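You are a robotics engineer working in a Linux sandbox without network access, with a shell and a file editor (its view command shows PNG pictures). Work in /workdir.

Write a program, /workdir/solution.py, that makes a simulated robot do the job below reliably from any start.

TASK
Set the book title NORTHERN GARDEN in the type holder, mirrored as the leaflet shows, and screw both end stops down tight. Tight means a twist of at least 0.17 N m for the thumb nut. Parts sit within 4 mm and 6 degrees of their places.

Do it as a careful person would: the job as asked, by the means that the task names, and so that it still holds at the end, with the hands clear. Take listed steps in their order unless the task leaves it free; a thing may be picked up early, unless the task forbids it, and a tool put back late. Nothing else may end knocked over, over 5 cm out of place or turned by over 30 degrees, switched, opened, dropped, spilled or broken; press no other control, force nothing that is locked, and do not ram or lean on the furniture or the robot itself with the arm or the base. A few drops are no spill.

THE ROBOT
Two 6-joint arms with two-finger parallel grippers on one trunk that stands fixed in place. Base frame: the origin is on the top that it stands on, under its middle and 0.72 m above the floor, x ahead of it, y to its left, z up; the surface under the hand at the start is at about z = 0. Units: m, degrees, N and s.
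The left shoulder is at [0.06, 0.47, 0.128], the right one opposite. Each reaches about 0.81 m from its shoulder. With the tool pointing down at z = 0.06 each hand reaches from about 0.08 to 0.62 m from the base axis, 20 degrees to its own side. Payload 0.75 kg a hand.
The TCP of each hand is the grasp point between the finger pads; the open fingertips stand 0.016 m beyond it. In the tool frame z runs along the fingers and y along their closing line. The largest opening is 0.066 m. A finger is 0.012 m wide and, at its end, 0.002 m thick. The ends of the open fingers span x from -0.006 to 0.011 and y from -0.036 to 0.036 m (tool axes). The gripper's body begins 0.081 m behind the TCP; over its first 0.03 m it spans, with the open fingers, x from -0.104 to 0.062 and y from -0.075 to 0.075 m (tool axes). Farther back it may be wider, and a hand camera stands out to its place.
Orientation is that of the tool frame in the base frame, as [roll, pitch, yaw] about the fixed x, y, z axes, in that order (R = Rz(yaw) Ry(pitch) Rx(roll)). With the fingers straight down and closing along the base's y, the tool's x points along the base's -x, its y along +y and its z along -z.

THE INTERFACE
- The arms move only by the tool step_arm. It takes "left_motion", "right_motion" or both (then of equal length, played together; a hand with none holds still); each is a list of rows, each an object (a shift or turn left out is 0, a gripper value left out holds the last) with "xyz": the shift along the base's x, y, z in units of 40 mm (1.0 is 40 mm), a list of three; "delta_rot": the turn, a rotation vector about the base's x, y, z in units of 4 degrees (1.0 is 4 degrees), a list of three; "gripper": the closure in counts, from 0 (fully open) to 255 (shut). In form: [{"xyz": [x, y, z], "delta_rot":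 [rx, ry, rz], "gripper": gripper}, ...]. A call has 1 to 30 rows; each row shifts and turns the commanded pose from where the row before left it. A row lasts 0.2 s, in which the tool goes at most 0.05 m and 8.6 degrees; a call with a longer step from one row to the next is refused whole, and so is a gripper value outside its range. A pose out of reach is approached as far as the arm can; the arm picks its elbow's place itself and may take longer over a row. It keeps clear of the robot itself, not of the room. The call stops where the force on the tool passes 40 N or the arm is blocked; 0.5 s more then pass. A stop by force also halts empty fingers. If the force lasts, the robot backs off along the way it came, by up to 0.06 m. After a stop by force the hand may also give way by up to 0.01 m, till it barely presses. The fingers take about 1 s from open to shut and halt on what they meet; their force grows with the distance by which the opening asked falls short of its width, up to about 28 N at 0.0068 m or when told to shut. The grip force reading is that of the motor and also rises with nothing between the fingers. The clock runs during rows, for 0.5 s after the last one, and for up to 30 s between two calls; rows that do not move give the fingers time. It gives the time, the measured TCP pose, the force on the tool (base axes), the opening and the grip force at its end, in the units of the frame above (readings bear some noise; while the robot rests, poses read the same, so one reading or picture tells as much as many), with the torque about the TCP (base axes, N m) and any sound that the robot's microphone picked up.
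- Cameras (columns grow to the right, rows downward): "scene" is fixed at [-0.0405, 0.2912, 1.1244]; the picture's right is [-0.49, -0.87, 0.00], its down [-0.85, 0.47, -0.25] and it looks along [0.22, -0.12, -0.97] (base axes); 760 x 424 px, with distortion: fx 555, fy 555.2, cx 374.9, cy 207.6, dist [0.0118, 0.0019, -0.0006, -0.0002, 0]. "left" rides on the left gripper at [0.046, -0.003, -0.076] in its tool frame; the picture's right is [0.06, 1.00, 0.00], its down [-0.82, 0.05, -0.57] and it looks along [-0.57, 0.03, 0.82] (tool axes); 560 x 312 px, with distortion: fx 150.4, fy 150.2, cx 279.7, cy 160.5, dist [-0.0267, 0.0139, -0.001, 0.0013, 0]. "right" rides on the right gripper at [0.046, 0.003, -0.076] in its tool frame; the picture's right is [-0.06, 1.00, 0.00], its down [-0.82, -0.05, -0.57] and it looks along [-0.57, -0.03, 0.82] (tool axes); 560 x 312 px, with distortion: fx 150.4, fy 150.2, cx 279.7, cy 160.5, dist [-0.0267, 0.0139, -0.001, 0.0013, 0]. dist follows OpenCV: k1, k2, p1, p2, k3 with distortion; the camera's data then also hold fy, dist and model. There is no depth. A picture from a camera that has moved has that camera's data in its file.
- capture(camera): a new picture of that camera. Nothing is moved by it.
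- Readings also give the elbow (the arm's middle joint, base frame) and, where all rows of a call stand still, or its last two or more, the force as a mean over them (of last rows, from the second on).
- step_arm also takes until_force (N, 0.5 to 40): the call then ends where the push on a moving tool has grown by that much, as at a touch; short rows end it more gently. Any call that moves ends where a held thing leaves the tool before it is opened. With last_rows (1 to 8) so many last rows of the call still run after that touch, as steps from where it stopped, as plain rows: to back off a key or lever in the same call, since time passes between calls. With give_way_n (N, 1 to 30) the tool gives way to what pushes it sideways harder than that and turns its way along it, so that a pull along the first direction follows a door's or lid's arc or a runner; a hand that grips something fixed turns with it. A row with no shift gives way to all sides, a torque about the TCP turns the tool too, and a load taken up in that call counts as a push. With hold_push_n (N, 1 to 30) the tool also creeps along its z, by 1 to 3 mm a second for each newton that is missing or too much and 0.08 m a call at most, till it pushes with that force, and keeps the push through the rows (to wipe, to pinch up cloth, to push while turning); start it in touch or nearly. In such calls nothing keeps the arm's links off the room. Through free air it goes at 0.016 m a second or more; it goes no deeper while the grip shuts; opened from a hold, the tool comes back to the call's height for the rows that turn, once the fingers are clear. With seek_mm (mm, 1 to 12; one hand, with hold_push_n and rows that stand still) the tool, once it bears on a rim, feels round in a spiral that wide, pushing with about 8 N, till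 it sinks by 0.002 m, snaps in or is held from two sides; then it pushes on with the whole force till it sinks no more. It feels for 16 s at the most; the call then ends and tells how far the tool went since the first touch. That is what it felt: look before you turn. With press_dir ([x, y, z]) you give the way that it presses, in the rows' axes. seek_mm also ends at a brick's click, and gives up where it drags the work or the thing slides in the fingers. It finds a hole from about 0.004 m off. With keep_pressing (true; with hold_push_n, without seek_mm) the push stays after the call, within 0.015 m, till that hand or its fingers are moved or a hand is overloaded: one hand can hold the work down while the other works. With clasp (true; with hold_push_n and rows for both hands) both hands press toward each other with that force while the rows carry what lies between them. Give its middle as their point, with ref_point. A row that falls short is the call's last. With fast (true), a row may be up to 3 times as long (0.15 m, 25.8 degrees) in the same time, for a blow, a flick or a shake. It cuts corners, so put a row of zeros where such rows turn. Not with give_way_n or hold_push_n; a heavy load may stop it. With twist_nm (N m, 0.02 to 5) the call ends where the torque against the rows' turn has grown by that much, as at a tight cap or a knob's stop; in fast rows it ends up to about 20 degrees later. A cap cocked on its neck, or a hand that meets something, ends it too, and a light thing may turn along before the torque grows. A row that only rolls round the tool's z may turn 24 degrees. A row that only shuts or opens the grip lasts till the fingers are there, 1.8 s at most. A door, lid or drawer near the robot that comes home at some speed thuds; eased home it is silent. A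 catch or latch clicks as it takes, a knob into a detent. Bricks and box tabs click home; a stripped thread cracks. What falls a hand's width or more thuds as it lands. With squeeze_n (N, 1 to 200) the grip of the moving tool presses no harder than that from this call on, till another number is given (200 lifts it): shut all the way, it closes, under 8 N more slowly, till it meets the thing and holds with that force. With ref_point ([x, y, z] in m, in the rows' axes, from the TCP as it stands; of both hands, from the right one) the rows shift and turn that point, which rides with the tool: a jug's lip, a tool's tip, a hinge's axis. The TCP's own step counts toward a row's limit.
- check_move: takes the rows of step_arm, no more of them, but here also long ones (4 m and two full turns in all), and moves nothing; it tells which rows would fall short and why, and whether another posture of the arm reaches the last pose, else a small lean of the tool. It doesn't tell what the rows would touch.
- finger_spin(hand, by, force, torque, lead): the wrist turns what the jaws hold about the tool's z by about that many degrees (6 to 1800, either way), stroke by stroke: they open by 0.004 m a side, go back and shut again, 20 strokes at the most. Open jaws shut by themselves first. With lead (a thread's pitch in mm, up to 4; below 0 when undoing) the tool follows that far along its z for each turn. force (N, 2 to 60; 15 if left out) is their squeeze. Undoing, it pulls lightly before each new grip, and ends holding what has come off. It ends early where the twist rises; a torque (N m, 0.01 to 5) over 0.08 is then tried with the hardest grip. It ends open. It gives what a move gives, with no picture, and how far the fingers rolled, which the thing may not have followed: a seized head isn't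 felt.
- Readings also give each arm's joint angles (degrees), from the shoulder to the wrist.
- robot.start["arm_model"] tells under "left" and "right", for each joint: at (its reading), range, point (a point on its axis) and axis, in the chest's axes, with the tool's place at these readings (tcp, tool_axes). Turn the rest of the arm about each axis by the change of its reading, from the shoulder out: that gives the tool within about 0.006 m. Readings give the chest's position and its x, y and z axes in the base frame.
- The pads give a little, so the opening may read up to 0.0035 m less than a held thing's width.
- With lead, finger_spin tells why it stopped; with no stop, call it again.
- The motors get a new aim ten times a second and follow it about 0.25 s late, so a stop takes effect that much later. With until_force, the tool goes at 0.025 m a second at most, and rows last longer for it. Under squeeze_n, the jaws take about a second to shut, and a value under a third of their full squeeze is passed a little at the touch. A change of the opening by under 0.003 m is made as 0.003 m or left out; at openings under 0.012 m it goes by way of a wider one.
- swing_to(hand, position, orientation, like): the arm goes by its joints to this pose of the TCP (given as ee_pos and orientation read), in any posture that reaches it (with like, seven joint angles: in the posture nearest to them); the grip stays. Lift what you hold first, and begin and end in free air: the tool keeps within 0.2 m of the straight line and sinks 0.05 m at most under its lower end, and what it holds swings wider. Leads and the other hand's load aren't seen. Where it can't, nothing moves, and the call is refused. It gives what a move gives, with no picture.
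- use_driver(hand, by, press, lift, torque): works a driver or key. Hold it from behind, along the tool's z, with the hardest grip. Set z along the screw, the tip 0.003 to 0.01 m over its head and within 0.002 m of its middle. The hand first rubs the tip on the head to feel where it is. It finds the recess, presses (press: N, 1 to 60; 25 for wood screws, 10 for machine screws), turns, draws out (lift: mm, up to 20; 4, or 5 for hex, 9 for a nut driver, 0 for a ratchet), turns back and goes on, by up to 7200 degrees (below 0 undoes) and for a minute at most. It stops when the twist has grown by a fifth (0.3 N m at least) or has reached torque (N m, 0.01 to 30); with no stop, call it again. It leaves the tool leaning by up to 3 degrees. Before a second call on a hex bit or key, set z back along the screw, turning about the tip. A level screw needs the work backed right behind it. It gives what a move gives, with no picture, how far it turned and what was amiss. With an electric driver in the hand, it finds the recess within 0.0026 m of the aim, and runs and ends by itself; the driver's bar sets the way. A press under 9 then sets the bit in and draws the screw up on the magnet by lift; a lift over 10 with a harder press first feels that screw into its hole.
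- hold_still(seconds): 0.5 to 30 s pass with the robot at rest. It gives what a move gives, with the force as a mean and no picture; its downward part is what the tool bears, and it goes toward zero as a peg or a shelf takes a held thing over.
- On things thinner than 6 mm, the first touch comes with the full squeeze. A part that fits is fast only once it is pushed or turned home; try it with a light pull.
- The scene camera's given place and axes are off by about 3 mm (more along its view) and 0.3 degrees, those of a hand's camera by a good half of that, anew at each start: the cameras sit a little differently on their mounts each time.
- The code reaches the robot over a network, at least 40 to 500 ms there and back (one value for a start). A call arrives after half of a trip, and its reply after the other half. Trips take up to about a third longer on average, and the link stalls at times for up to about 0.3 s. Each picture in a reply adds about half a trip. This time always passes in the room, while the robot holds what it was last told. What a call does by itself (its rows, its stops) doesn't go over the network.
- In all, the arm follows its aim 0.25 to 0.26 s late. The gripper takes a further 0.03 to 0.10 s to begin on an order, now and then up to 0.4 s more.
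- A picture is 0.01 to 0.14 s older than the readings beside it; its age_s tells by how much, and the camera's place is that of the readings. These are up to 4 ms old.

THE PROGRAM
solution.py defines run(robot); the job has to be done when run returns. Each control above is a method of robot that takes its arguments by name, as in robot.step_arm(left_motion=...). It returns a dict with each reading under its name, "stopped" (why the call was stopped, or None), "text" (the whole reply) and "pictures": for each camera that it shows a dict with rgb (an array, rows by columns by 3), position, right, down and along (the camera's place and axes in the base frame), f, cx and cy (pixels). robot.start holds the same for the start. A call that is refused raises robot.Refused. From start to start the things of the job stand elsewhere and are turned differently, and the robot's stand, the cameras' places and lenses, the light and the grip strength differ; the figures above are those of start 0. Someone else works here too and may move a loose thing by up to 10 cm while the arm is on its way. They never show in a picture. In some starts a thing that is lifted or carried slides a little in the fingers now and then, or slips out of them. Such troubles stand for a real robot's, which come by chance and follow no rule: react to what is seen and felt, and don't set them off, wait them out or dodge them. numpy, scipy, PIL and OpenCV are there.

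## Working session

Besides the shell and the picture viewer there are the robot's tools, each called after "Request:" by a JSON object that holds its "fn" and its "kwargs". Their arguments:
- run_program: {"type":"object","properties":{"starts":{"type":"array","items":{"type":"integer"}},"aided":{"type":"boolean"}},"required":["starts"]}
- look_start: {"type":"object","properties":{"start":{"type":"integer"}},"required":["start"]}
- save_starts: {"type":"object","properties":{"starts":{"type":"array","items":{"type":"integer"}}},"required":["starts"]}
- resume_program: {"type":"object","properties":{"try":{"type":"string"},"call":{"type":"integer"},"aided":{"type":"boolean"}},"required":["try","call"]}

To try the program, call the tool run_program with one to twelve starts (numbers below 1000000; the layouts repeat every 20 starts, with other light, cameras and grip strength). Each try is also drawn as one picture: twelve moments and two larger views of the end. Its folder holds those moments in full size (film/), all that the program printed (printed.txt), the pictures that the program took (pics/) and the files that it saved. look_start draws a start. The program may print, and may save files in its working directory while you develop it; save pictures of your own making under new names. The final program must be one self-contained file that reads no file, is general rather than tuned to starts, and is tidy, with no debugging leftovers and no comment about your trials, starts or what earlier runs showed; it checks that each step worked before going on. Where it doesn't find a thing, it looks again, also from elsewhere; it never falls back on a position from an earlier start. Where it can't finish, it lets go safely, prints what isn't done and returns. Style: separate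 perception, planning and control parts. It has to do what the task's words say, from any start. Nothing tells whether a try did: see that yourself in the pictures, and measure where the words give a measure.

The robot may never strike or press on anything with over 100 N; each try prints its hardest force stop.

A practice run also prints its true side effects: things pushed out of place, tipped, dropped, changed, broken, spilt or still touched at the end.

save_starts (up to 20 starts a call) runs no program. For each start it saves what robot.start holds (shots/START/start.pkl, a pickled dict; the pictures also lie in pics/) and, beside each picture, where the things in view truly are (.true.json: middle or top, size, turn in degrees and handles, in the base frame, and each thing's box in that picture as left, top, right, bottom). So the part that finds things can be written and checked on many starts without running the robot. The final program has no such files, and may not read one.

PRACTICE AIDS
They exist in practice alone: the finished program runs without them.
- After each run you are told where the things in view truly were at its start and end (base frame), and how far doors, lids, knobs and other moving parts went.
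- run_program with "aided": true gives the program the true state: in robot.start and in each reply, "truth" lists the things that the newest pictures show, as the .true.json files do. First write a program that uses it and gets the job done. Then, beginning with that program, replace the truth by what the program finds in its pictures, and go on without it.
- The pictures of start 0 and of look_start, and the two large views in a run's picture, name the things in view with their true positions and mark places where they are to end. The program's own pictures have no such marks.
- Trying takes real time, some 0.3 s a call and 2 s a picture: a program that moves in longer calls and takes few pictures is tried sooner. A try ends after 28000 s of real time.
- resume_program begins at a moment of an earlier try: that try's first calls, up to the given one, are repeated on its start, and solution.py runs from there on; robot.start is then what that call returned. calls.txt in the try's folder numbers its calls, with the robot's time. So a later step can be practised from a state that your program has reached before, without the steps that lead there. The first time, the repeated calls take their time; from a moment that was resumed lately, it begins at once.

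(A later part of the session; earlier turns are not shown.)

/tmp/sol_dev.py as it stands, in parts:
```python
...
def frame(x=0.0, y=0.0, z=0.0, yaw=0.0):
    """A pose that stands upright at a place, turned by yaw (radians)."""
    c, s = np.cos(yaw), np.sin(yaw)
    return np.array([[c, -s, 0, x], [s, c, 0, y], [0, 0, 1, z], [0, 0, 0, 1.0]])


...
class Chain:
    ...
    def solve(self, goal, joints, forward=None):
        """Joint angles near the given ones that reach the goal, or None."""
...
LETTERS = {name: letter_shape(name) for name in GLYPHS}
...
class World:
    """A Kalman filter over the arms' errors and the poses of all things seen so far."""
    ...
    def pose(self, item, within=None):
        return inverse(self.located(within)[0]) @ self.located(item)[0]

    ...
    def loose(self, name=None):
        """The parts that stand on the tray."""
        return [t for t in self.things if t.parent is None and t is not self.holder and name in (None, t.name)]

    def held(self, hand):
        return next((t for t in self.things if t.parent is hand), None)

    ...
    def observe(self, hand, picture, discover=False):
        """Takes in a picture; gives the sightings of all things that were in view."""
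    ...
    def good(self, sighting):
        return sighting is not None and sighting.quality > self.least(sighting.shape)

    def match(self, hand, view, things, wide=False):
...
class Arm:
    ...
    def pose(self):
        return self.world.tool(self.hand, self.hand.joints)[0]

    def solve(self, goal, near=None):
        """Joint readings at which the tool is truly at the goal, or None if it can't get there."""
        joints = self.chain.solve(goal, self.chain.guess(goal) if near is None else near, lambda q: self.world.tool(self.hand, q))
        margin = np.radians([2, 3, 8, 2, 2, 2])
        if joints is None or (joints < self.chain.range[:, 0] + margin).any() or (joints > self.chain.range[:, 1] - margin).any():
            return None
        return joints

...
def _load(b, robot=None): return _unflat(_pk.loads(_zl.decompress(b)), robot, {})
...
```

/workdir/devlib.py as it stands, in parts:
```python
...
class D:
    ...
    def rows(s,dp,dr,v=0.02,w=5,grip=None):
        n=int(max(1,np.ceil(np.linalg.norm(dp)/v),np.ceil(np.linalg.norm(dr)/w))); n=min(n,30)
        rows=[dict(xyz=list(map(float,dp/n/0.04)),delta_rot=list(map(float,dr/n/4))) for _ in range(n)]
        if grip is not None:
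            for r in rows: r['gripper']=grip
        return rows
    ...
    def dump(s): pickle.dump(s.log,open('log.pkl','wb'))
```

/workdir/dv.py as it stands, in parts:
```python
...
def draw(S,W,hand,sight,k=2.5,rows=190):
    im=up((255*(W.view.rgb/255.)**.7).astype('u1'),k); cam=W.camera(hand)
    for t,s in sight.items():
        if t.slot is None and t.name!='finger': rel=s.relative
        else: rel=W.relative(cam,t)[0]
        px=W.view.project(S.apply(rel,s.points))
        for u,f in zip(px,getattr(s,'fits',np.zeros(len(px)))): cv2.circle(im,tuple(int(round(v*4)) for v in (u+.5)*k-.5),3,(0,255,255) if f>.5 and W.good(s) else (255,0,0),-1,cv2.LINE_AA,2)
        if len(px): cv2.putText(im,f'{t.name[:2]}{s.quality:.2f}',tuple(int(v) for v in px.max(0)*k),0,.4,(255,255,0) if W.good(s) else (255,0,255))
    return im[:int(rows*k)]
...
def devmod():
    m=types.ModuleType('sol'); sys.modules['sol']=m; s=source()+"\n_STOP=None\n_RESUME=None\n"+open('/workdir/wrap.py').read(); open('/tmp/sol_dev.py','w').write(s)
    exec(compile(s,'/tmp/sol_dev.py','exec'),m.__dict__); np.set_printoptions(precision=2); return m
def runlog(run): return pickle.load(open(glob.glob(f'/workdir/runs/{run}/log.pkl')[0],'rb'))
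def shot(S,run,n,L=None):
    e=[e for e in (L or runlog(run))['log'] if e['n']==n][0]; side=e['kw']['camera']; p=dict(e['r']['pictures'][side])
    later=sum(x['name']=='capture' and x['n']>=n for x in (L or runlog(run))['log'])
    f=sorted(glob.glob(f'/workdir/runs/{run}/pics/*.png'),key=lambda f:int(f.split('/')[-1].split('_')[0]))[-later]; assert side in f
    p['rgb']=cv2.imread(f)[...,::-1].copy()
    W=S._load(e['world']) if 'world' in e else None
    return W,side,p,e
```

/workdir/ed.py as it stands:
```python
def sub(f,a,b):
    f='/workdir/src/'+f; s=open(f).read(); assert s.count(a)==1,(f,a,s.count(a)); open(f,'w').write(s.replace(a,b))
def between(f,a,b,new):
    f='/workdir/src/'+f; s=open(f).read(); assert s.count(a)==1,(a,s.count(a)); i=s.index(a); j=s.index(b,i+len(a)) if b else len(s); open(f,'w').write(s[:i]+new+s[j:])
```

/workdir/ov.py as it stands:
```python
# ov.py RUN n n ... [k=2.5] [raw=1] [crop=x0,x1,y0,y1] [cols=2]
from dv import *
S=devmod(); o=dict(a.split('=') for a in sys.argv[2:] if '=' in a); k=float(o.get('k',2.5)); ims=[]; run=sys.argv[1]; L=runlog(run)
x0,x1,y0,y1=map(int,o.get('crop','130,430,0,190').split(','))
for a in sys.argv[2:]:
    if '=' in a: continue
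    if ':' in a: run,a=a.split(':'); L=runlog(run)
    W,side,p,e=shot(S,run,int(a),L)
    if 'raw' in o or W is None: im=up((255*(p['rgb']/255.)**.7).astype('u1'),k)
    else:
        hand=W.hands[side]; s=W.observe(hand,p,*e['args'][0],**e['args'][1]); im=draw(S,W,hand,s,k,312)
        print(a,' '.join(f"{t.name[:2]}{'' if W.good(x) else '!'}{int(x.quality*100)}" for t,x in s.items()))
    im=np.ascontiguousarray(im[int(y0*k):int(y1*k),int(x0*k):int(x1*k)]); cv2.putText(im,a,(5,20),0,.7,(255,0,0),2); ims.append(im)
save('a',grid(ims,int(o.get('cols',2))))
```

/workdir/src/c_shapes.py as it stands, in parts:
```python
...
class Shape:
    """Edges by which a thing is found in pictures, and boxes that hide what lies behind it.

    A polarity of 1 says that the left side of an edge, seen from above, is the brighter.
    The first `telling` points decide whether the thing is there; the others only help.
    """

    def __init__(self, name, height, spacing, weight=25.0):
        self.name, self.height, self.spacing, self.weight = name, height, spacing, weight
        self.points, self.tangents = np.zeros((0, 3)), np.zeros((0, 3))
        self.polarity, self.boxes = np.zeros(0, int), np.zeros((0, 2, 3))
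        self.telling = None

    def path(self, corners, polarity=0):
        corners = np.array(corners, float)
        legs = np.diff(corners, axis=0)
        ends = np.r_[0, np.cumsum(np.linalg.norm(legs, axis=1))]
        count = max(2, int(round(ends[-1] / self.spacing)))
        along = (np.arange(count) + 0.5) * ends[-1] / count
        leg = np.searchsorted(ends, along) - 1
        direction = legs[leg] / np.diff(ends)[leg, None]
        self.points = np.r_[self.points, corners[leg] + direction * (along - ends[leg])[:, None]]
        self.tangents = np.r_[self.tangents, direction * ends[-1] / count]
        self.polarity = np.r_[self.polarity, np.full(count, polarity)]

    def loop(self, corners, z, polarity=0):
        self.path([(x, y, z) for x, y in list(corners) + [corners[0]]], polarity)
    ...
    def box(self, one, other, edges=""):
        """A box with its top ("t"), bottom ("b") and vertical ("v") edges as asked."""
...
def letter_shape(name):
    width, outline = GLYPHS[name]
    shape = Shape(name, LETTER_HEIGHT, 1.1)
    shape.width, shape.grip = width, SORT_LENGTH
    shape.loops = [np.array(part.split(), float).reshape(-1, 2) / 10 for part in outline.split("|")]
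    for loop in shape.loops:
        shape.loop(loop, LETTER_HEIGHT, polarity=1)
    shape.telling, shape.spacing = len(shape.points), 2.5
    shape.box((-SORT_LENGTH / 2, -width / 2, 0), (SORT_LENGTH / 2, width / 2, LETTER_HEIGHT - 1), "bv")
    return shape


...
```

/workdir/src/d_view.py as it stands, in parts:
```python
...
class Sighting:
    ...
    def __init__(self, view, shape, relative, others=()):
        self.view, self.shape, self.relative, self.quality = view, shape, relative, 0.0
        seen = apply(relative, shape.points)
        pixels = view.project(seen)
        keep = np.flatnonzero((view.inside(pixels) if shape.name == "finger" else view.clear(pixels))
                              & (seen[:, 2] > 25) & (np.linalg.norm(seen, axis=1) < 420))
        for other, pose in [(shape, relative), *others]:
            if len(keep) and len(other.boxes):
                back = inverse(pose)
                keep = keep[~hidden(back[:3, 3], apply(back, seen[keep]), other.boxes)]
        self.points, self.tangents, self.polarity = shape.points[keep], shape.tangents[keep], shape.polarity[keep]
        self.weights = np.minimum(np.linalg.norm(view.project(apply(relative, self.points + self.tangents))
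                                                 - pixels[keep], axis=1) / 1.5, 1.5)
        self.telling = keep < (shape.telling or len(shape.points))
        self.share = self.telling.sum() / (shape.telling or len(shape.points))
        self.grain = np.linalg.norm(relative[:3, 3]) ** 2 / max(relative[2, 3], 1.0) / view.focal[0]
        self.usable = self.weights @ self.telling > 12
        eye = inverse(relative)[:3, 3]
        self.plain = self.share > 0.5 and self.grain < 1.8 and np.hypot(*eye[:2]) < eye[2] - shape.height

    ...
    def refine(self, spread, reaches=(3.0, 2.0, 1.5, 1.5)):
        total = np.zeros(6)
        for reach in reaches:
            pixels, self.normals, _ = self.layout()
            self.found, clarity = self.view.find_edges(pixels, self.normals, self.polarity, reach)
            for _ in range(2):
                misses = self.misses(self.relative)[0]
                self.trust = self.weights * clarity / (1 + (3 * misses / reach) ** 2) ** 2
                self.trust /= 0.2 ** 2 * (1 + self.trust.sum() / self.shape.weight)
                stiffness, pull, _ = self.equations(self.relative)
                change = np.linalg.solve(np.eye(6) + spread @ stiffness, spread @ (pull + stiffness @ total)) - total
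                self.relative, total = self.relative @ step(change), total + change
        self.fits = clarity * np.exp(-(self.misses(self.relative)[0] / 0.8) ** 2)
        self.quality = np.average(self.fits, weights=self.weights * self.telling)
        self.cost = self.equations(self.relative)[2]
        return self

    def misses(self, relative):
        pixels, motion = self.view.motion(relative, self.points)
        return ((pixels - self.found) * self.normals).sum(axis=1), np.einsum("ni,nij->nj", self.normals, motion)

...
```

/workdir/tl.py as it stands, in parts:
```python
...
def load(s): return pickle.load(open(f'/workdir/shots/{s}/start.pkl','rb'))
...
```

View /workdir/v/a.png

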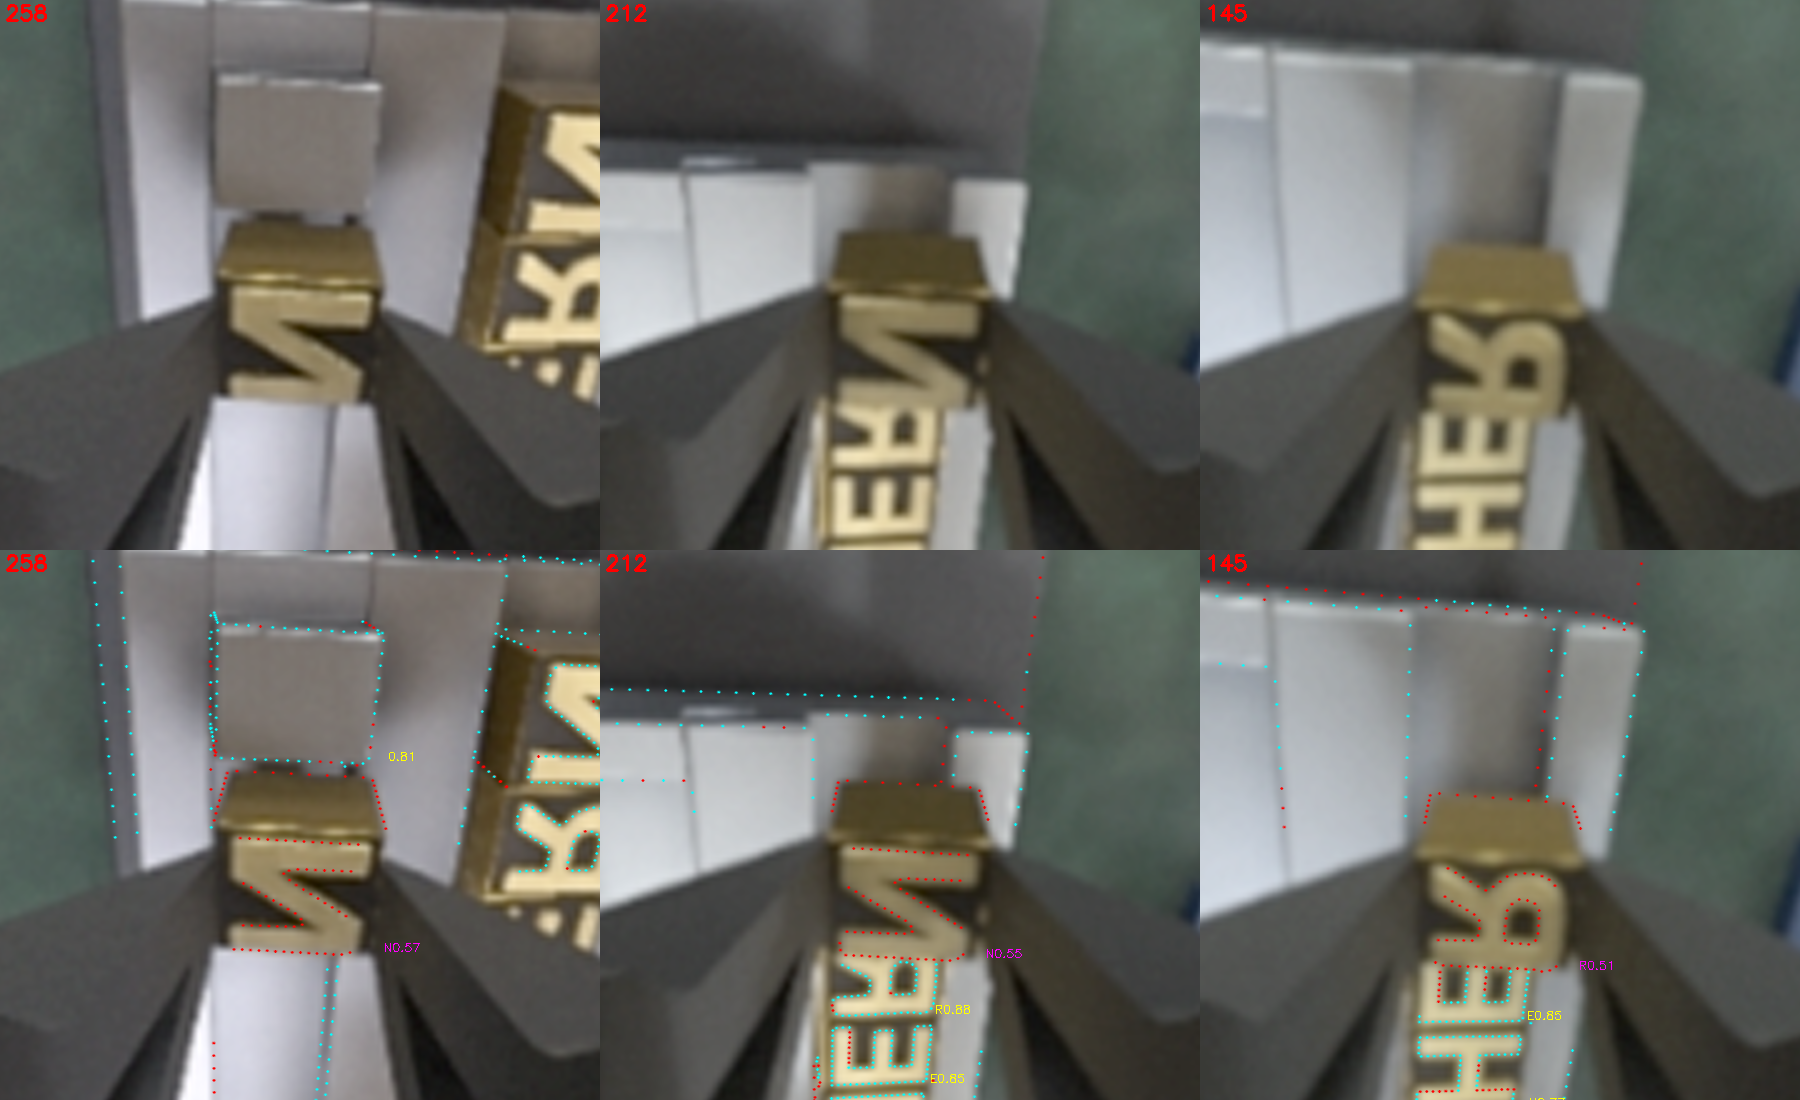

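```bash
cd /workdir && export OMP_NUM_THREADS=1 OPENBLAS_NUM_THREADS=1; python - <<'E'
from dv import *
S=devmod(); L=runlog('017_start0'); last=None
for e in L['log']:
    if 'world' in e:
        W=S._load(e['world']); n=[(W.pose(t)[:2,3].round().tolist(),t.seen,t.missed) for t in W.loose('nut')]
        if str([x[1:] for x in n])!=last: print(e['n'],e['kw']['camera'],n)
        last=str([x[1:] for x in n])
E
python ov.py 017_start0 464 466 476 k=2 crop=0,560,0,230 cols=1
```

```text
3 left []
16 right [([335.0, -39.0], 1, 0), ([335.0, -94.0], 1, 0)]
18 right [([332.0, -42.0], 2, 0), ([331.0, -97.0], 2, 0)]
24 right [([331.0, -42.0], 3, 0), ([331.0, -96.0], 3, 0)]
26 right [([331.0, -41.0], 4, 0), ([331.0, -96.0], 4, 0)]
28 right [([331.0, -41.0], 5, 0), ([331.0, -96.0], 5, 0)]
35 right [([332.0, -41.0], 6, 0), ([332.0, -96.0], 6, 0)]
41 right [([332.0, -41.0], 7, 0), ([332.0, -96.0], 7, 0)]
44 right [([332.0, -41.0], 8, 0), ([332.0, -96.0], 8, 0)]
48 right [([332.0, -41.0], 9, 0), ([332.0, -96.0], 9, 0)]
50 right [([332.0, -41.0], 10, 0), ([332.0, -96.0], 10, 0)]
59 right [([332.0, -41.0], 11, 0), ([332.0, -96.0], 11, 0)]
66 right [([332.0, -41.0], 12, 0), ([332.0, -96.0], 12, 0)]
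69 right [([332.0, -40.0], 13, 0), ([332.0, -96.0], 13, 0)]
73 right [([332.0, -40.0], 14, 0), ([332.0, -96.0], 14, 0)]
76 left [([332.0, -40.0], 15, 0), ([332.0, -96.0], 15, 0)]
105 right [([332.0, -41.0], 16, 0), ([333.0, -96.0], 15, 0)]
110 right [([332.0, -40.0], 17, 0), ([333.0, -96.0], 15, 0)]
114 right [([332.0, -40.0], 18, 0), ([333.0, -96.0], 15, 0)]
118 right [([333.0, -40.0], 19, 0), ([333.0, -96.0], 15, 0)]
120 right [([333.0, -40.0], 20, 0), ([333.0, -96.0], 15, 0)]
129 right [([333.0, -41.0], 21, 0), ([333.0, -96.0], 15, 0)]
131 right [([333.0, -41.0], 22, 0), ([333.0, -96.0], 15, 0)]
135 right [([333.0, -41.0], 23, 0), ([333.0, -96.0], 15, 0)]
137 right [([332.0, -41.0], 24, 0), ([333.0, -96.0], 15, 0)]
267 right [([333.0, -41.0], 25, 0), ([333.0, -96.0], 15, 0)]
272 right [([333.0, -41.0], 26, 0), ([333.0, -96.0], 15, 0)]
275 right [([333.0, -41.0], 27, 0), ([333.0, -96.0], 15, 0)]
279 right [([333.0, -41.0], 28, 0), ([333.0, -96.0], 15, 0)]
281 right [([333.0, -41.0], 29, 0), ([333.0, -96.0], 15, 0)]
283 right [([334.0, -41.0], 29, 0), ([332.0, -96.0], 16, 0)]
287 right [([334.0, -41.0], 29, 0), ([332.0, -96.0], 17, 0)]
290 right [([334.0, -41.0], 30, 0), ([332.0, -96.0], 17, 0)]
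302 right [([334.0, -41.0], 31, 0), ([332.0, -96.0], 17, 0)]
305 right [([334.0, -41.0], 32, 0), ([332.0, -96.0], 17, 0)]
309 right [([334.0, -41.0], 33, 0), ([332.0, -96.0], 17, 0)]
312 left [([334.0, -41.0], 34, 0), ([332.0, -96.0], 17, 0)]
325 left [([334.0, -41.0], 35, 0), ([332.0, -96.0], 17, 0)]
338 left [([333.0, -41.0], 36, 0), ([332.0, -96.0], 17, 0)]
348 right [([333.0, -41.0], 37, 0), ([332.0, -96.0], 17, 0)]
356 right [([333.0, -41.0], 38, 0), ([333.0, -96.0], 18, 0)]
359 right [([333.0, -41.0], 39, 0), ([333.0, -96.0], 19, 0)]
363 right [([333.0, -41.0], 40, 0), ([333.0, -96.0], 20, 0)]
366 left [([333.0, -41.0], 41, 0), ([333.0, -96.0], 21, 0)]
380 left [([333.0, -41.0], 42, 0), ([333.0, -96.0], 21, 0)]
393 left [([333.0, -41.0], 43, 0), ([333.0, -96.0], 21, 0)]
397 left [([333.0, -41.0], 44, 0), ([333.0, -96.0], 21, 0)]
401 left [([333.0, -41.0], 45, 0), ([333.0, -96.0], 21, 0)]
403 left [([333.0, -41.0], 46, 0), ([333.0, -96.0], 21, 0)]
408 left [([333.0, -41.0], 47, 0), ([333.0, -96.0], 21, 0)]
425 right [([333.0, -41.0], 48, 0), ([333.0, -96.0], 22, 0)]
431 right [([333.0, -41.0], 49, 0), ([333.0, -96.0], 23, 0)]
434 right [([333.0, -41.0], 49, 0), ([333.0, -96.0], 24, 0)]
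441 right [([333.0, -41.0], 49, 0), ([333.0, -96.0], 25, 0)]
446 right [([333.0, -41.0], 49, 0), ([333.0, -96.0], 26, 0)]
448 right [([333.0, -41.0], 49, 0), ([333.0, -96.0], 27, 0)]
452 right [([333.0, -41.0], 49, 0), ([333.0, -96.0], 28, 0)]
454 right [([333.0, -41.0], 49, 0), ([333.0, -96.0], 29, 0)]
456 right [([333.0, -41.0], 50, 0), ([333.0, -96.0], 30, 0)]
462 right [([333.0, -41.0], 51, 0), ([333.0, -96.0], 31, 0)]
464 right [([333.0, -41.0], 52, 0), ([333.0, -96.0], 32, 0)]
467 left [([333.0, -41.0], 53, 0), ([333.0, -96.0], 33, 0)]
471 left [([333.0, -41.0], 54, 0), ([333.0, -96.0], 33, 0)]
475 left [([333.0, -41.0], 55, 0), ([333.0, -96.0], 33, 0)]
479 left [([333.0, -41.0], 56, 0), ([333.0, -96.0], 34, 0)]
483 left [([333.0, -41.0], 57, 0), ([333.0, -96.0], 34, 0)]
492 right [([333.0, -41.0], 58, 0), ([333.0, -96.0], 35, 0)]
494 right [([333.0, -41.0], 59, 0), ([333.0, -96.0], 36, 0)]
500 right [([333.0, -41.0], 60, 0), ([333.0, -96.0], 37, 0)]
502 right [([333.0, -41.0], 61, 0), ([333.0, -96.0], 38, 0)]
504 right [([333.0, -41.0], 62, 0), ([333.0, -96.0], 39, 0)]
506 right [([333.0, -41.0], 63, 0), ([333.0, -96.0], 40, 0)]
512 right [([333.0, -41.0], 64, 0), ([333.0, -96.0], 41, 0)]
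514 right [([333.0, -41.0], 65, 0), ([333.0, -96.0], 42, 0)]
517 left [([333.0, -41.0], 66, 0), ([333.0, -96.0], 43, 0)]
521 left [([333.0, -41.0], 67, 0), ([333.0, -96.0], 43, 0)]
525 left [([333.0, -41.0], 68, 0), ([333.0, -96.0], 43, 0)]
529 left [([333.0, -41.0], 69, 0), ([333.0, -96.0], 44, 0)]
542 right [([333.0, -41.0], 70, 0), ([333.0, -96.0], 45, 0)]
544 right [([333.0, -41.0], 71, 0), ([333.0, -96.0], 46, 0)]
550 right [([333.0, -41.0], 72, 0), ([333.0, -96.0], 47, 0)]
552 right [([333.0, -41.0], 73, 0), ([333.0, -96.0], 48, 0)]
464 ho57 nu90 nu90 F90 fi98 fi99Traceback (most recent call last):
  File "/workdir/ov.py", line 8, in <module>
    W,side,p,e=shot(S,run,int(a),L)
               ~~~~^^^^^^^^^^^^^^^^
  File "/workdir/dv.py", line 24, in shot
    e=[e for e in (L or runlog(run))['log'] if e['n']==n][0]; side=e['kw']['camera']; p=dict(e['r']['pictures'][side])
                                                                   ~~~~~~~^^^^^^^^^^
KeyError: 'camera'
```

```bash
cd /workdir && export OMP_NUM_THREADS=1 OPENBLAS_NUM_THREADS=1; cp -r src src_017; python - <<'E'
from ed import *
sub('c_shapes.py','''    The first `telling` points decide whether the thing is there; the others only help.
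''','''    The `telling` points decide whether the thing is there; the others only help to place it.
''')
sub('c_shapes.py','''        self.telling = None
''','''        self.telling, self.helping = np.zeros(0, bool), False
''')
sub('c_shapes.py','''        self.polarity = np.r_[self.polarity, np.full(count, polarity)]
''','''        self.polarity = np.r_[self.polarity, np.full(count, polarity)]
        self.telling = np.r_[self.telling, np.full(count, not self.helping)]
''')
sub('c_shapes.py','''    shape.telling, shape.spacing = len(shape.points), 2.5
    shape.box((-SORT''','''    shape.telling = (width / 2 - np.abs(shape.points[:, 1]) > 2.4) | (np.abs(shape.tangents[:, 1]) > 0.8)
    shape.helping, shape.spacing = True, 2.5
    shape.box((-SORT''')
sub('c_shapes.py','''    shape.telling, shape.spacing = len(shape.points), 2.5
''','''    shape.helping, shape.spacing = True, 2.5
''')
sub('d_view.py','''        self.points, self.tangents, self.polarity = shape.points[keep]''','''        outline = pixels[keep[shape.telling[keep]]]
        if shape.helping and len(outline):
            gaps = np.linalg.norm(pixels[keep, None] - outline, axis=2).min(axis=1)
            keep = keep[shape.telling[keep] | (shape.polarity[keep] != 0) | (gaps > 2.5)]
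        self.points, self.tangents, self.polarity = shape.points[keep]''')
sub('d_view.py','''        self.telling = keep < (shape.telling or len(shape.points))
        self.share = self.telling.sum() / (shape.telling or len(shape.points))
''','''        self.telling = shape.telling[keep]
        self.share = self.telling.sum() / shape.telling.sum()
''')
sub('d_view.py','''        self.quality = np.average(self.fits, weights=self.weights * self.telling)
''','''        weights = self.weights * self.telling
        mean = np.average(self.fits, weights=weights)
        directed = weights * (self.tangents[:, :2] ** 2).T / (self.tangents ** 2).sum(axis=1)
        self.quality = ((directed @ self.fits + 4 * mean) / (directed.sum(axis=1) + 4)).min()
''')
E
cat /tmp/nul.py; python - <<'E'
from dv import *
S=devmod(); L=runlog('017_start0'); W=S._load([e for e in L['log'] if 'world' in e][0]['world']); c=W.hands['left'].chain
print(c.points,c.axes,c.tool,np.degrees(c.range))
E
```

```text
import sys; sys.path.insert(0,'/workdir')
from dv import *
S=module('e'); rng=np.random.default_rng(0)
st=load(1); print(np.degrees(S.Chain(st,'left').range).T)
rows=[]
for run in ['011_start13','011_start18','011_start19']:
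    st=load(int(run.split('start')[1])); W=S.World(st); W.forget=lambda t:None
    for k,(h,p,r) in enumerate(caps(run)):
        hand=W.hands[h]; hand.note(r['state']); n=set(W.things); s=W.observe(hand,p,discover=True)
        cam=W.camera(hand)[0]
        def steep(t):
            d=cam[:3,3]-W.pose(t)[:3,3]-[0,0,20]; return np.degrees(np.arctan2(np.hypot(*d[:2]),d[2]))
        for t,x in s.items():
            if t in n and t is not W.holder: rows.append((1,t.name,x.quality,x.share,x.grain,steep(t)))
        fakes=[]
        for i in range(40):
            name=rng.choice(list('NORTHEGAD ')+['nut','stop']); pose=S.frame(rng.uniform(140,350),rng.uniform(-330,360),8,rng.uniform(0,6))
            if min([np.linalg.norm(W.pose(t)[:2,3]-pose[:2,3]) for t in W.things])>32 and not W.occupied(S.SHAPES[name],pose) and abs(pose[1,3]-15)>160:
                fakes.append(W.put(S.Thing(S.SHAPES[name]),None,pose,S.spreads(.3,.3,0,0,0,.5)))
        for t,x in W.match(hand,W.view,fakes,wide=True).items(): rows.append((0,t.name,x.quality,x.share,x.grain,steep(t)))
        for t in fakes: S.World.forget(W,t)
pickle.dump(rows,open('/tmp/nul.pkl','wb'))
for kind in ['L',' ','nut','stop']:
    for real in (1,0):
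        for lo,hi in((0,30),(30,45),(45,55),(55,90)):
            q=[r[2] for r in rows if r[0]==real and (r[1]==kind or kind=='L' and len(r[1])==1 and r[1]!=' ') and r[3]>.5 and r[4]<1.8 and lo<=r[5]<hi]
            if q: print(repr(kind),real,lo,len(q),np.percentile(q,[0,5,50,95,100]))
[[ 60.1 469.9  79.9]
 [ 60.1 469.9 127.9]
 [109.8 411.7 424.1]
 [238.4 260.9 451.5]
 [302.6 185.6 465.2]
 [301.9 186.4 360.5]] [[ 0.    0.   -1.  ]
 [ 0.76  0.65  0.  ]
 [ 0.76  0.65  0.  ]
 [-0.64  0.75 -0.14]
 [ 0.76  0.65 -0.  ]
 [ 0.01 -0.01  1.  ]] [[ -1.     0.    -0.01 301.3 ]
 [  0.     1.     0.01 187.2 ]
 [  0.01   0.01  -1.   265.5 ]
 [  0.     0.     0.     1.  ]] [[-175.  175.]
 [-104.   70.]
 [   2.  178.]
 [-175.  175.]
 [-105.  126.]
 [-175.  175.]]
```

```bash
cd /workdir && export OMP_NUM_THREADS=1 OPENBLAS_NUM_THREADS=1; cat > qd.py <<'E'
# quality distributions over logged looks
from dv import *
S=devmod(); S.World.observe=S._observe
def one(run):
    L=runlog(run); rows=[]; rng=np.random.default_rng(0)
    for e in L['log']:
        if 'world' in e and e['n']>27 and rng.random()<.5:
            W,side,p,e=shot(S,run,e['n'],L); hand=W.hands[side]; s=W.observe(hand,p)
            for t,x in s.items():
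                k=t.name if len(t.name)>1 or t.name==' ' else 'L'
                rows.append((k,'held' if t.parent is hand else 'set' if t.parent else 'loose',x.quality,x.plain,x.share,run,e['n']))
            h=W.holder
            if h in s and W.good(s[h]):
                a=h.anchor.copy(); d=rng.choice([-1,1])*rng.uniform(14,30); k=rng.integers(2); h.anchor=a@S.frame(*([d,0] if k else [0,d])); x=W.match(hand,W.view,[h]).get(h)
                if x: rows.append(('holder','offx' if k else 'offy',x.quality,x.plain,x.share,run,e['n']))
                h.anchor=a
            t=W.held(hand)
            if t:
                t.anchor=t.anchor@S.frame(0,rng.choice([-1,1])*rng.uniform(7,9),0); x=W.match(hand,W.view,[t]).get(t)
                if x: rows.append((t.name if len(t.name)>1 or t.name==' ' else 'L','heldoff',x.quality,x.plain,x.share,run,e['n']))
    return rows
if __name__=='__main__':
    import multiprocessing as mp
    runs=[r.split('/')[-1] for a in sys.argv[1:] for r in sorted(glob.glob('/workdir/runs/'+a))]
    with mp.Pool(2) as p: rows=sum(p.map(one,runs),[])
    pickle.dump(rows,open('/tmp/qd.pkl','wb'))
    for k in sorted({r[:2] for r in rows}):
        for pl in (True,False):
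            q=[r for r in rows if r[:2]==k and bool(r[3])==pl]
            if q: w=min(q,key=lambda r:r[2]); print(k,pl,len(q),np.percentile([r[2] for r in q],[0,2,10,50,90,100]),w[5:],round(w[4],2))
E
time python qd.py 017_start0 017_start5 017_start6 017_start7 017_start8 017_start13
```

```text
(' ', 'held') False 8 [0.64 0.65 0.67 0.85 0.95 0.98] ('017_start5', 186) 0.42
(' ', 'heldoff') True 4 [0.25 0.26 0.27 0.37 0.44 0.45] ('017_start0', 397) 0.62
(' ', 'heldoff') False 4 [0.03 0.03 0.05 0.14 0.22 0.23] ('017_start6', 245) 0.42
(' ', 'loose') True 5 [0.84 0.85 0.87 0.96 0.98 0.98] ('017_start0', 182) 0.52
(' ', 'loose') False 11 [0.7  0.71 0.76 0.84 0.95 0.95] ('017_start0', 126) 1.0
(' ', 'set') True 32 [0.57 0.58 0.63 0.75 0.9  0.95] ('017_start0', 460) 1.0
(' ', 'set') False 32 [0.74 0.75 0.77 0.92 0.97 0.98] ('017_start0', 272) 0.68
('L', 'held') True 102 [0.36 0.44 0.54 0.8  0.94 0.98] ('017_start0', 126) 0.71
('L', 'heldoff') True 102 [0.01 0.03 0.05 0.14 0.32 0.54] ('017_start8', 115) 0.83
('L', 'loose') True 163 [0.   0.5  0.63 0.86 0.95 0.98] ('017_start7', 170) 1.0
('L', 'loose') False 172 [0.15 0.36 0.63 0.82 0.95 0.99] ('017_start6', 190) 1.0
('L', 'set') True 628 [0.42 0.53 0.68 0.9  0.96 0.99] ('017_start8', 247) 1.0
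('L', 'set') False 253 [0.32 0.56 0.68 0.87 0.94 0.99] ('017_start0', 481) 0.29
('finger', 'held') False 320 [0.21 0.35 0.57 0.91 0.98 0.99] ('017_start0', 198) 1.0
('holder', 'loose') True 4 [0.75 0.75 0.75 0.76 0.8  0.81] ('017_start8', 245) 0.54
('holder', 'loose') False 233 [0.46 0.52 0.61 0.75 0.86 0.99] ('017_start5', 232) 0.1
('holder', 'offx') True 3 [0.05 0.06 0.09 0.24 0.27 0.28] ('017_start8', 245) 0.57
('holder', 'offx') False 115 [0.02 0.04 0.09 0.21 0.39 0.79] ('017_start6', 218) 0.07
('holder', 'offy') True 1 [0.08 0.08 0.08 0.08 0.08 0.08] ('017_start8', 233) 0.54
('holder', 'offy') False 115 [0.02 0.05 0.08 0.17 0.31 0.59] ('017_start5', 172) 0.22
('nut', 'loose') True 75 [0.85 0.89 0.9  0.94 0.96 0.98] ('017_start6', 109) 1.0
('nut', 'loose') False 118 [0.65 0.79 0.85 0.94 0.98 0.99] ('017_start5', 411) 0.28
('stop', 'held') False 5 [0.71 0.71 0.71 0.78 0.85 0.85] ('017_start0', 416) 0.37
('stop', 'heldoff') False 5 [0.17 0.18 0.2  0.27 0.36 0.38] ('017_start0', 434) 0.35
('stop', 'loose') True 64 [0.64 0.64 0.69 0.78 0.87 0.91] ('017_start0', 135) 0.6
('stop', 'loose') False 129 [0.42 0.45 0.62 0.75 0.84 0.89] ('017_start8', 189) 0.36
('stop', 'set') True 1 [0.64 0.64 0.64 0.64 0.64 0.64] ('017_start0', 420) 0.56
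('stop', 'set') False 20 [0.53 0.53 0.55 0.68 0.73 0.8 ] ('017_start0', 456) 0.37
real	0m54.028s
user	1m33.123s
sys	0m1.742s
```

```bash
cd /workdir && export OMP_NUM_THREADS=1 OPENBLAS_NUM_THREADS=1; sed -i 's/(0,255,255) if f>.5 and W.good(s) else (255,0,0)/(0,255,255) if f>.5 else (255,0,0)/' dv.py; A=$(python -c "
import pickle
r=sorted([r for r in pickle.load(open('/tmp/qd.pkl','rb')) if r[:2]==('L','held')],key=lambda r:r[2])[:12:2]
print(' '.join(f'{x[5]}:{x[6]}' for x in r))"); python ov.py 017_start0 $A k=7 crop=240,320,105,165 cols=3
```

```text
126 A!47 ho79 R93  70 nu94 st69 O91 T96 H!35
149 R!44 ho56 R81 st70 N85 T75 O59 H!53
103 ho83 R89 st68 nu94 T94 O92 H!45
115 ho88 R93 st67 nu94 O82 T97 H!50
113 ho88 R91 st69 nu95 O83 T95 H!52
220 R83 N!53 ho69 T87 st81 R85 E77 O73 H59
```

View /workdir/v/a.png

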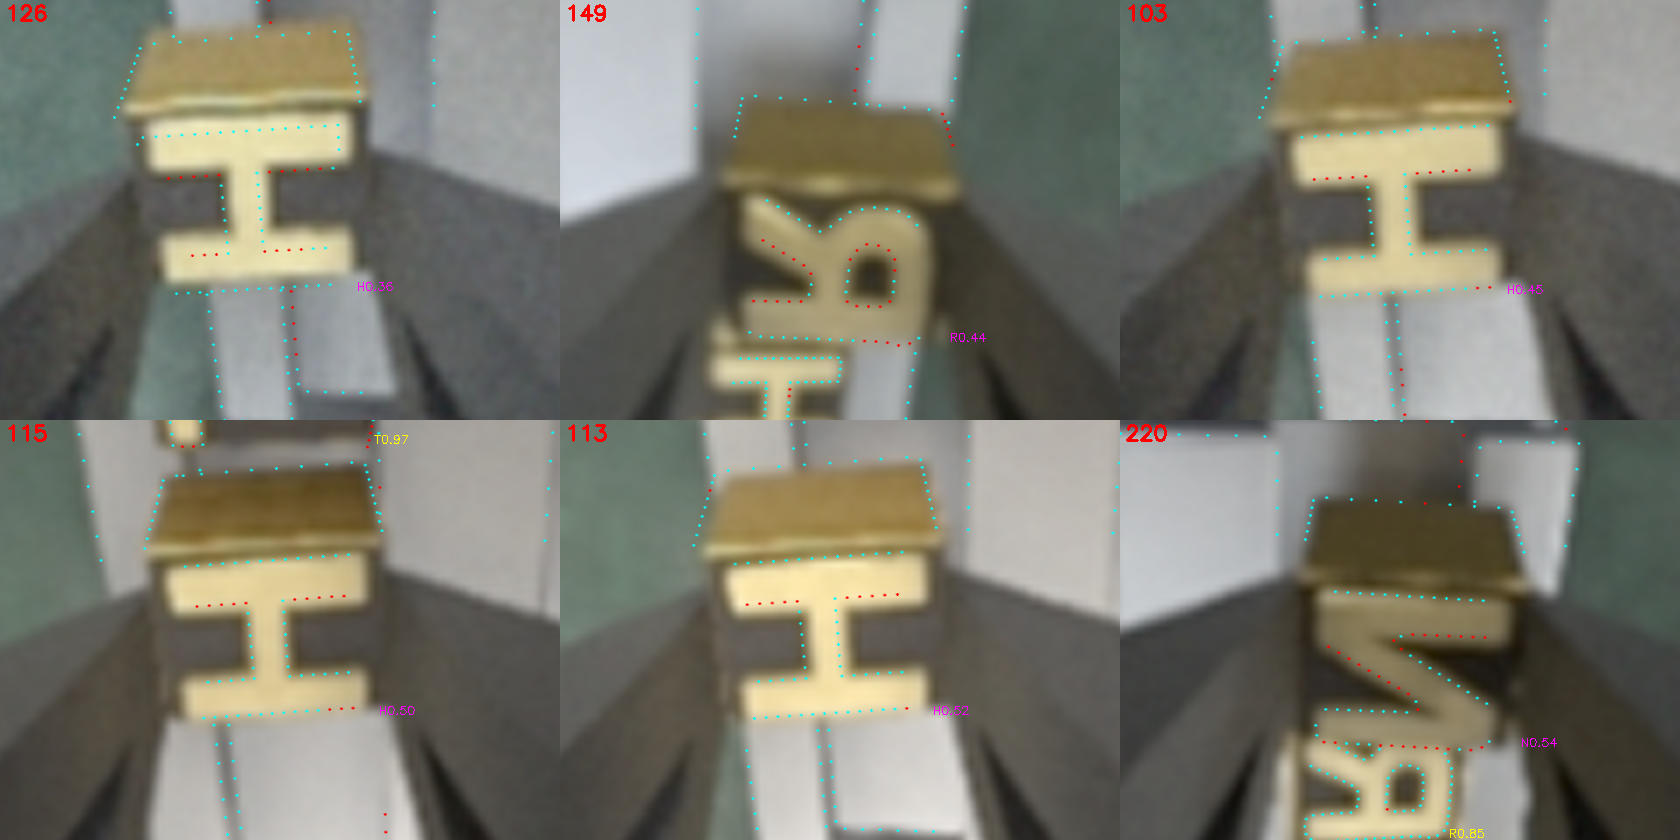

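```bash
cd /workdir && export OMP_NUM_THREADS=1 OPENBLAS_NUM_THREADS=1; python - <<'E'
from ed import *
sub('d_view.py','''            for _ in range(2):
                misses = self.misses(self.relative)[0]
''','''            for _ in range(2):
                misses = self.misses(self.relative)[0]
                if self.shape.name in LETTERS:
                    misses = self.discount_swell(misses, self.weights * clarity * (np.abs(misses) < 2))
''')
sub('d_view.py','''    def misses(self, relative):
''','''    def discount_swell(self, misses, weights):
        """Blur makes bright strokes look wider or narrower; that says nothing about their place."""
        weights = weights * self.polarity
        design = np.c_[self.polarity, self.normals]
        swell = np.linalg.solve(design.T @ (design * weights[:, None]) + 3 * np.eye(3), design.T @ (weights * misses))[0]
        self.found = self.found + swell * self.polarity[:, None] * self.normals
        return misses - swell * self.polarity

    def misses(self, relative):
''')
E
time python qd.py 017_start0 017_start5 017_start6 017_start7 017_start8 017_start13 | grep "'L'"; A=$(python -c "
import pickle
R=pickle.load(open('/tmp/qd.pkl','rb'))
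r=sorted([r for r in R if r[:2]==('L','held')],key=lambda r:r[2])[:12:2]
print(' '.join(f'{x[5]}:{x[6]}' for x in r))"); python ov.py 017_start0 $A k=7 crop=240,320,105,165 cols=3
```

```text
('L', 'held') True 102 [0.61 0.69 0.74 0.88 0.95 0.98] ('017_start8', 183) 0.79
('L', 'heldoff') True 102 [0.01 0.03 0.05 0.14 0.34 0.51] ('017_start8', 115) 0.83
('L', 'loose') True 163 [0.   0.77 0.84 0.93 0.97 0.99] ('017_start7', 170) 1.0
('L', 'loose') False 172 [0.42 0.69 0.76 0.9  0.97 0.99] ('017_start6', 190) 1.0
('L', 'set') True 628 [0.55 0.68 0.8  0.92 0.96 0.99] ('017_start0', 151) 1.0
('L', 'set') False 253 [0.51 0.64 0.76 0.88 0.95 0.99] ('017_start8', 183) 1.0
183 N60 ho52 R82 st77 R77 E85 T72 H!51
262 R92 N81 ho73 N69 st78 st70  72
258 R91 N89 ho74 N70 st74 st69  74
220 R83 N71 ho69 T86 st81 R84 E77 O83 H75
115 ho88 R92 st67 nu94 O89 T94 H71
216 R89 N74 ho75 T91 st80 N84 E83 O86 H75
real	0m54.777s
user	1m37.496s
sys	0m1.733s
```

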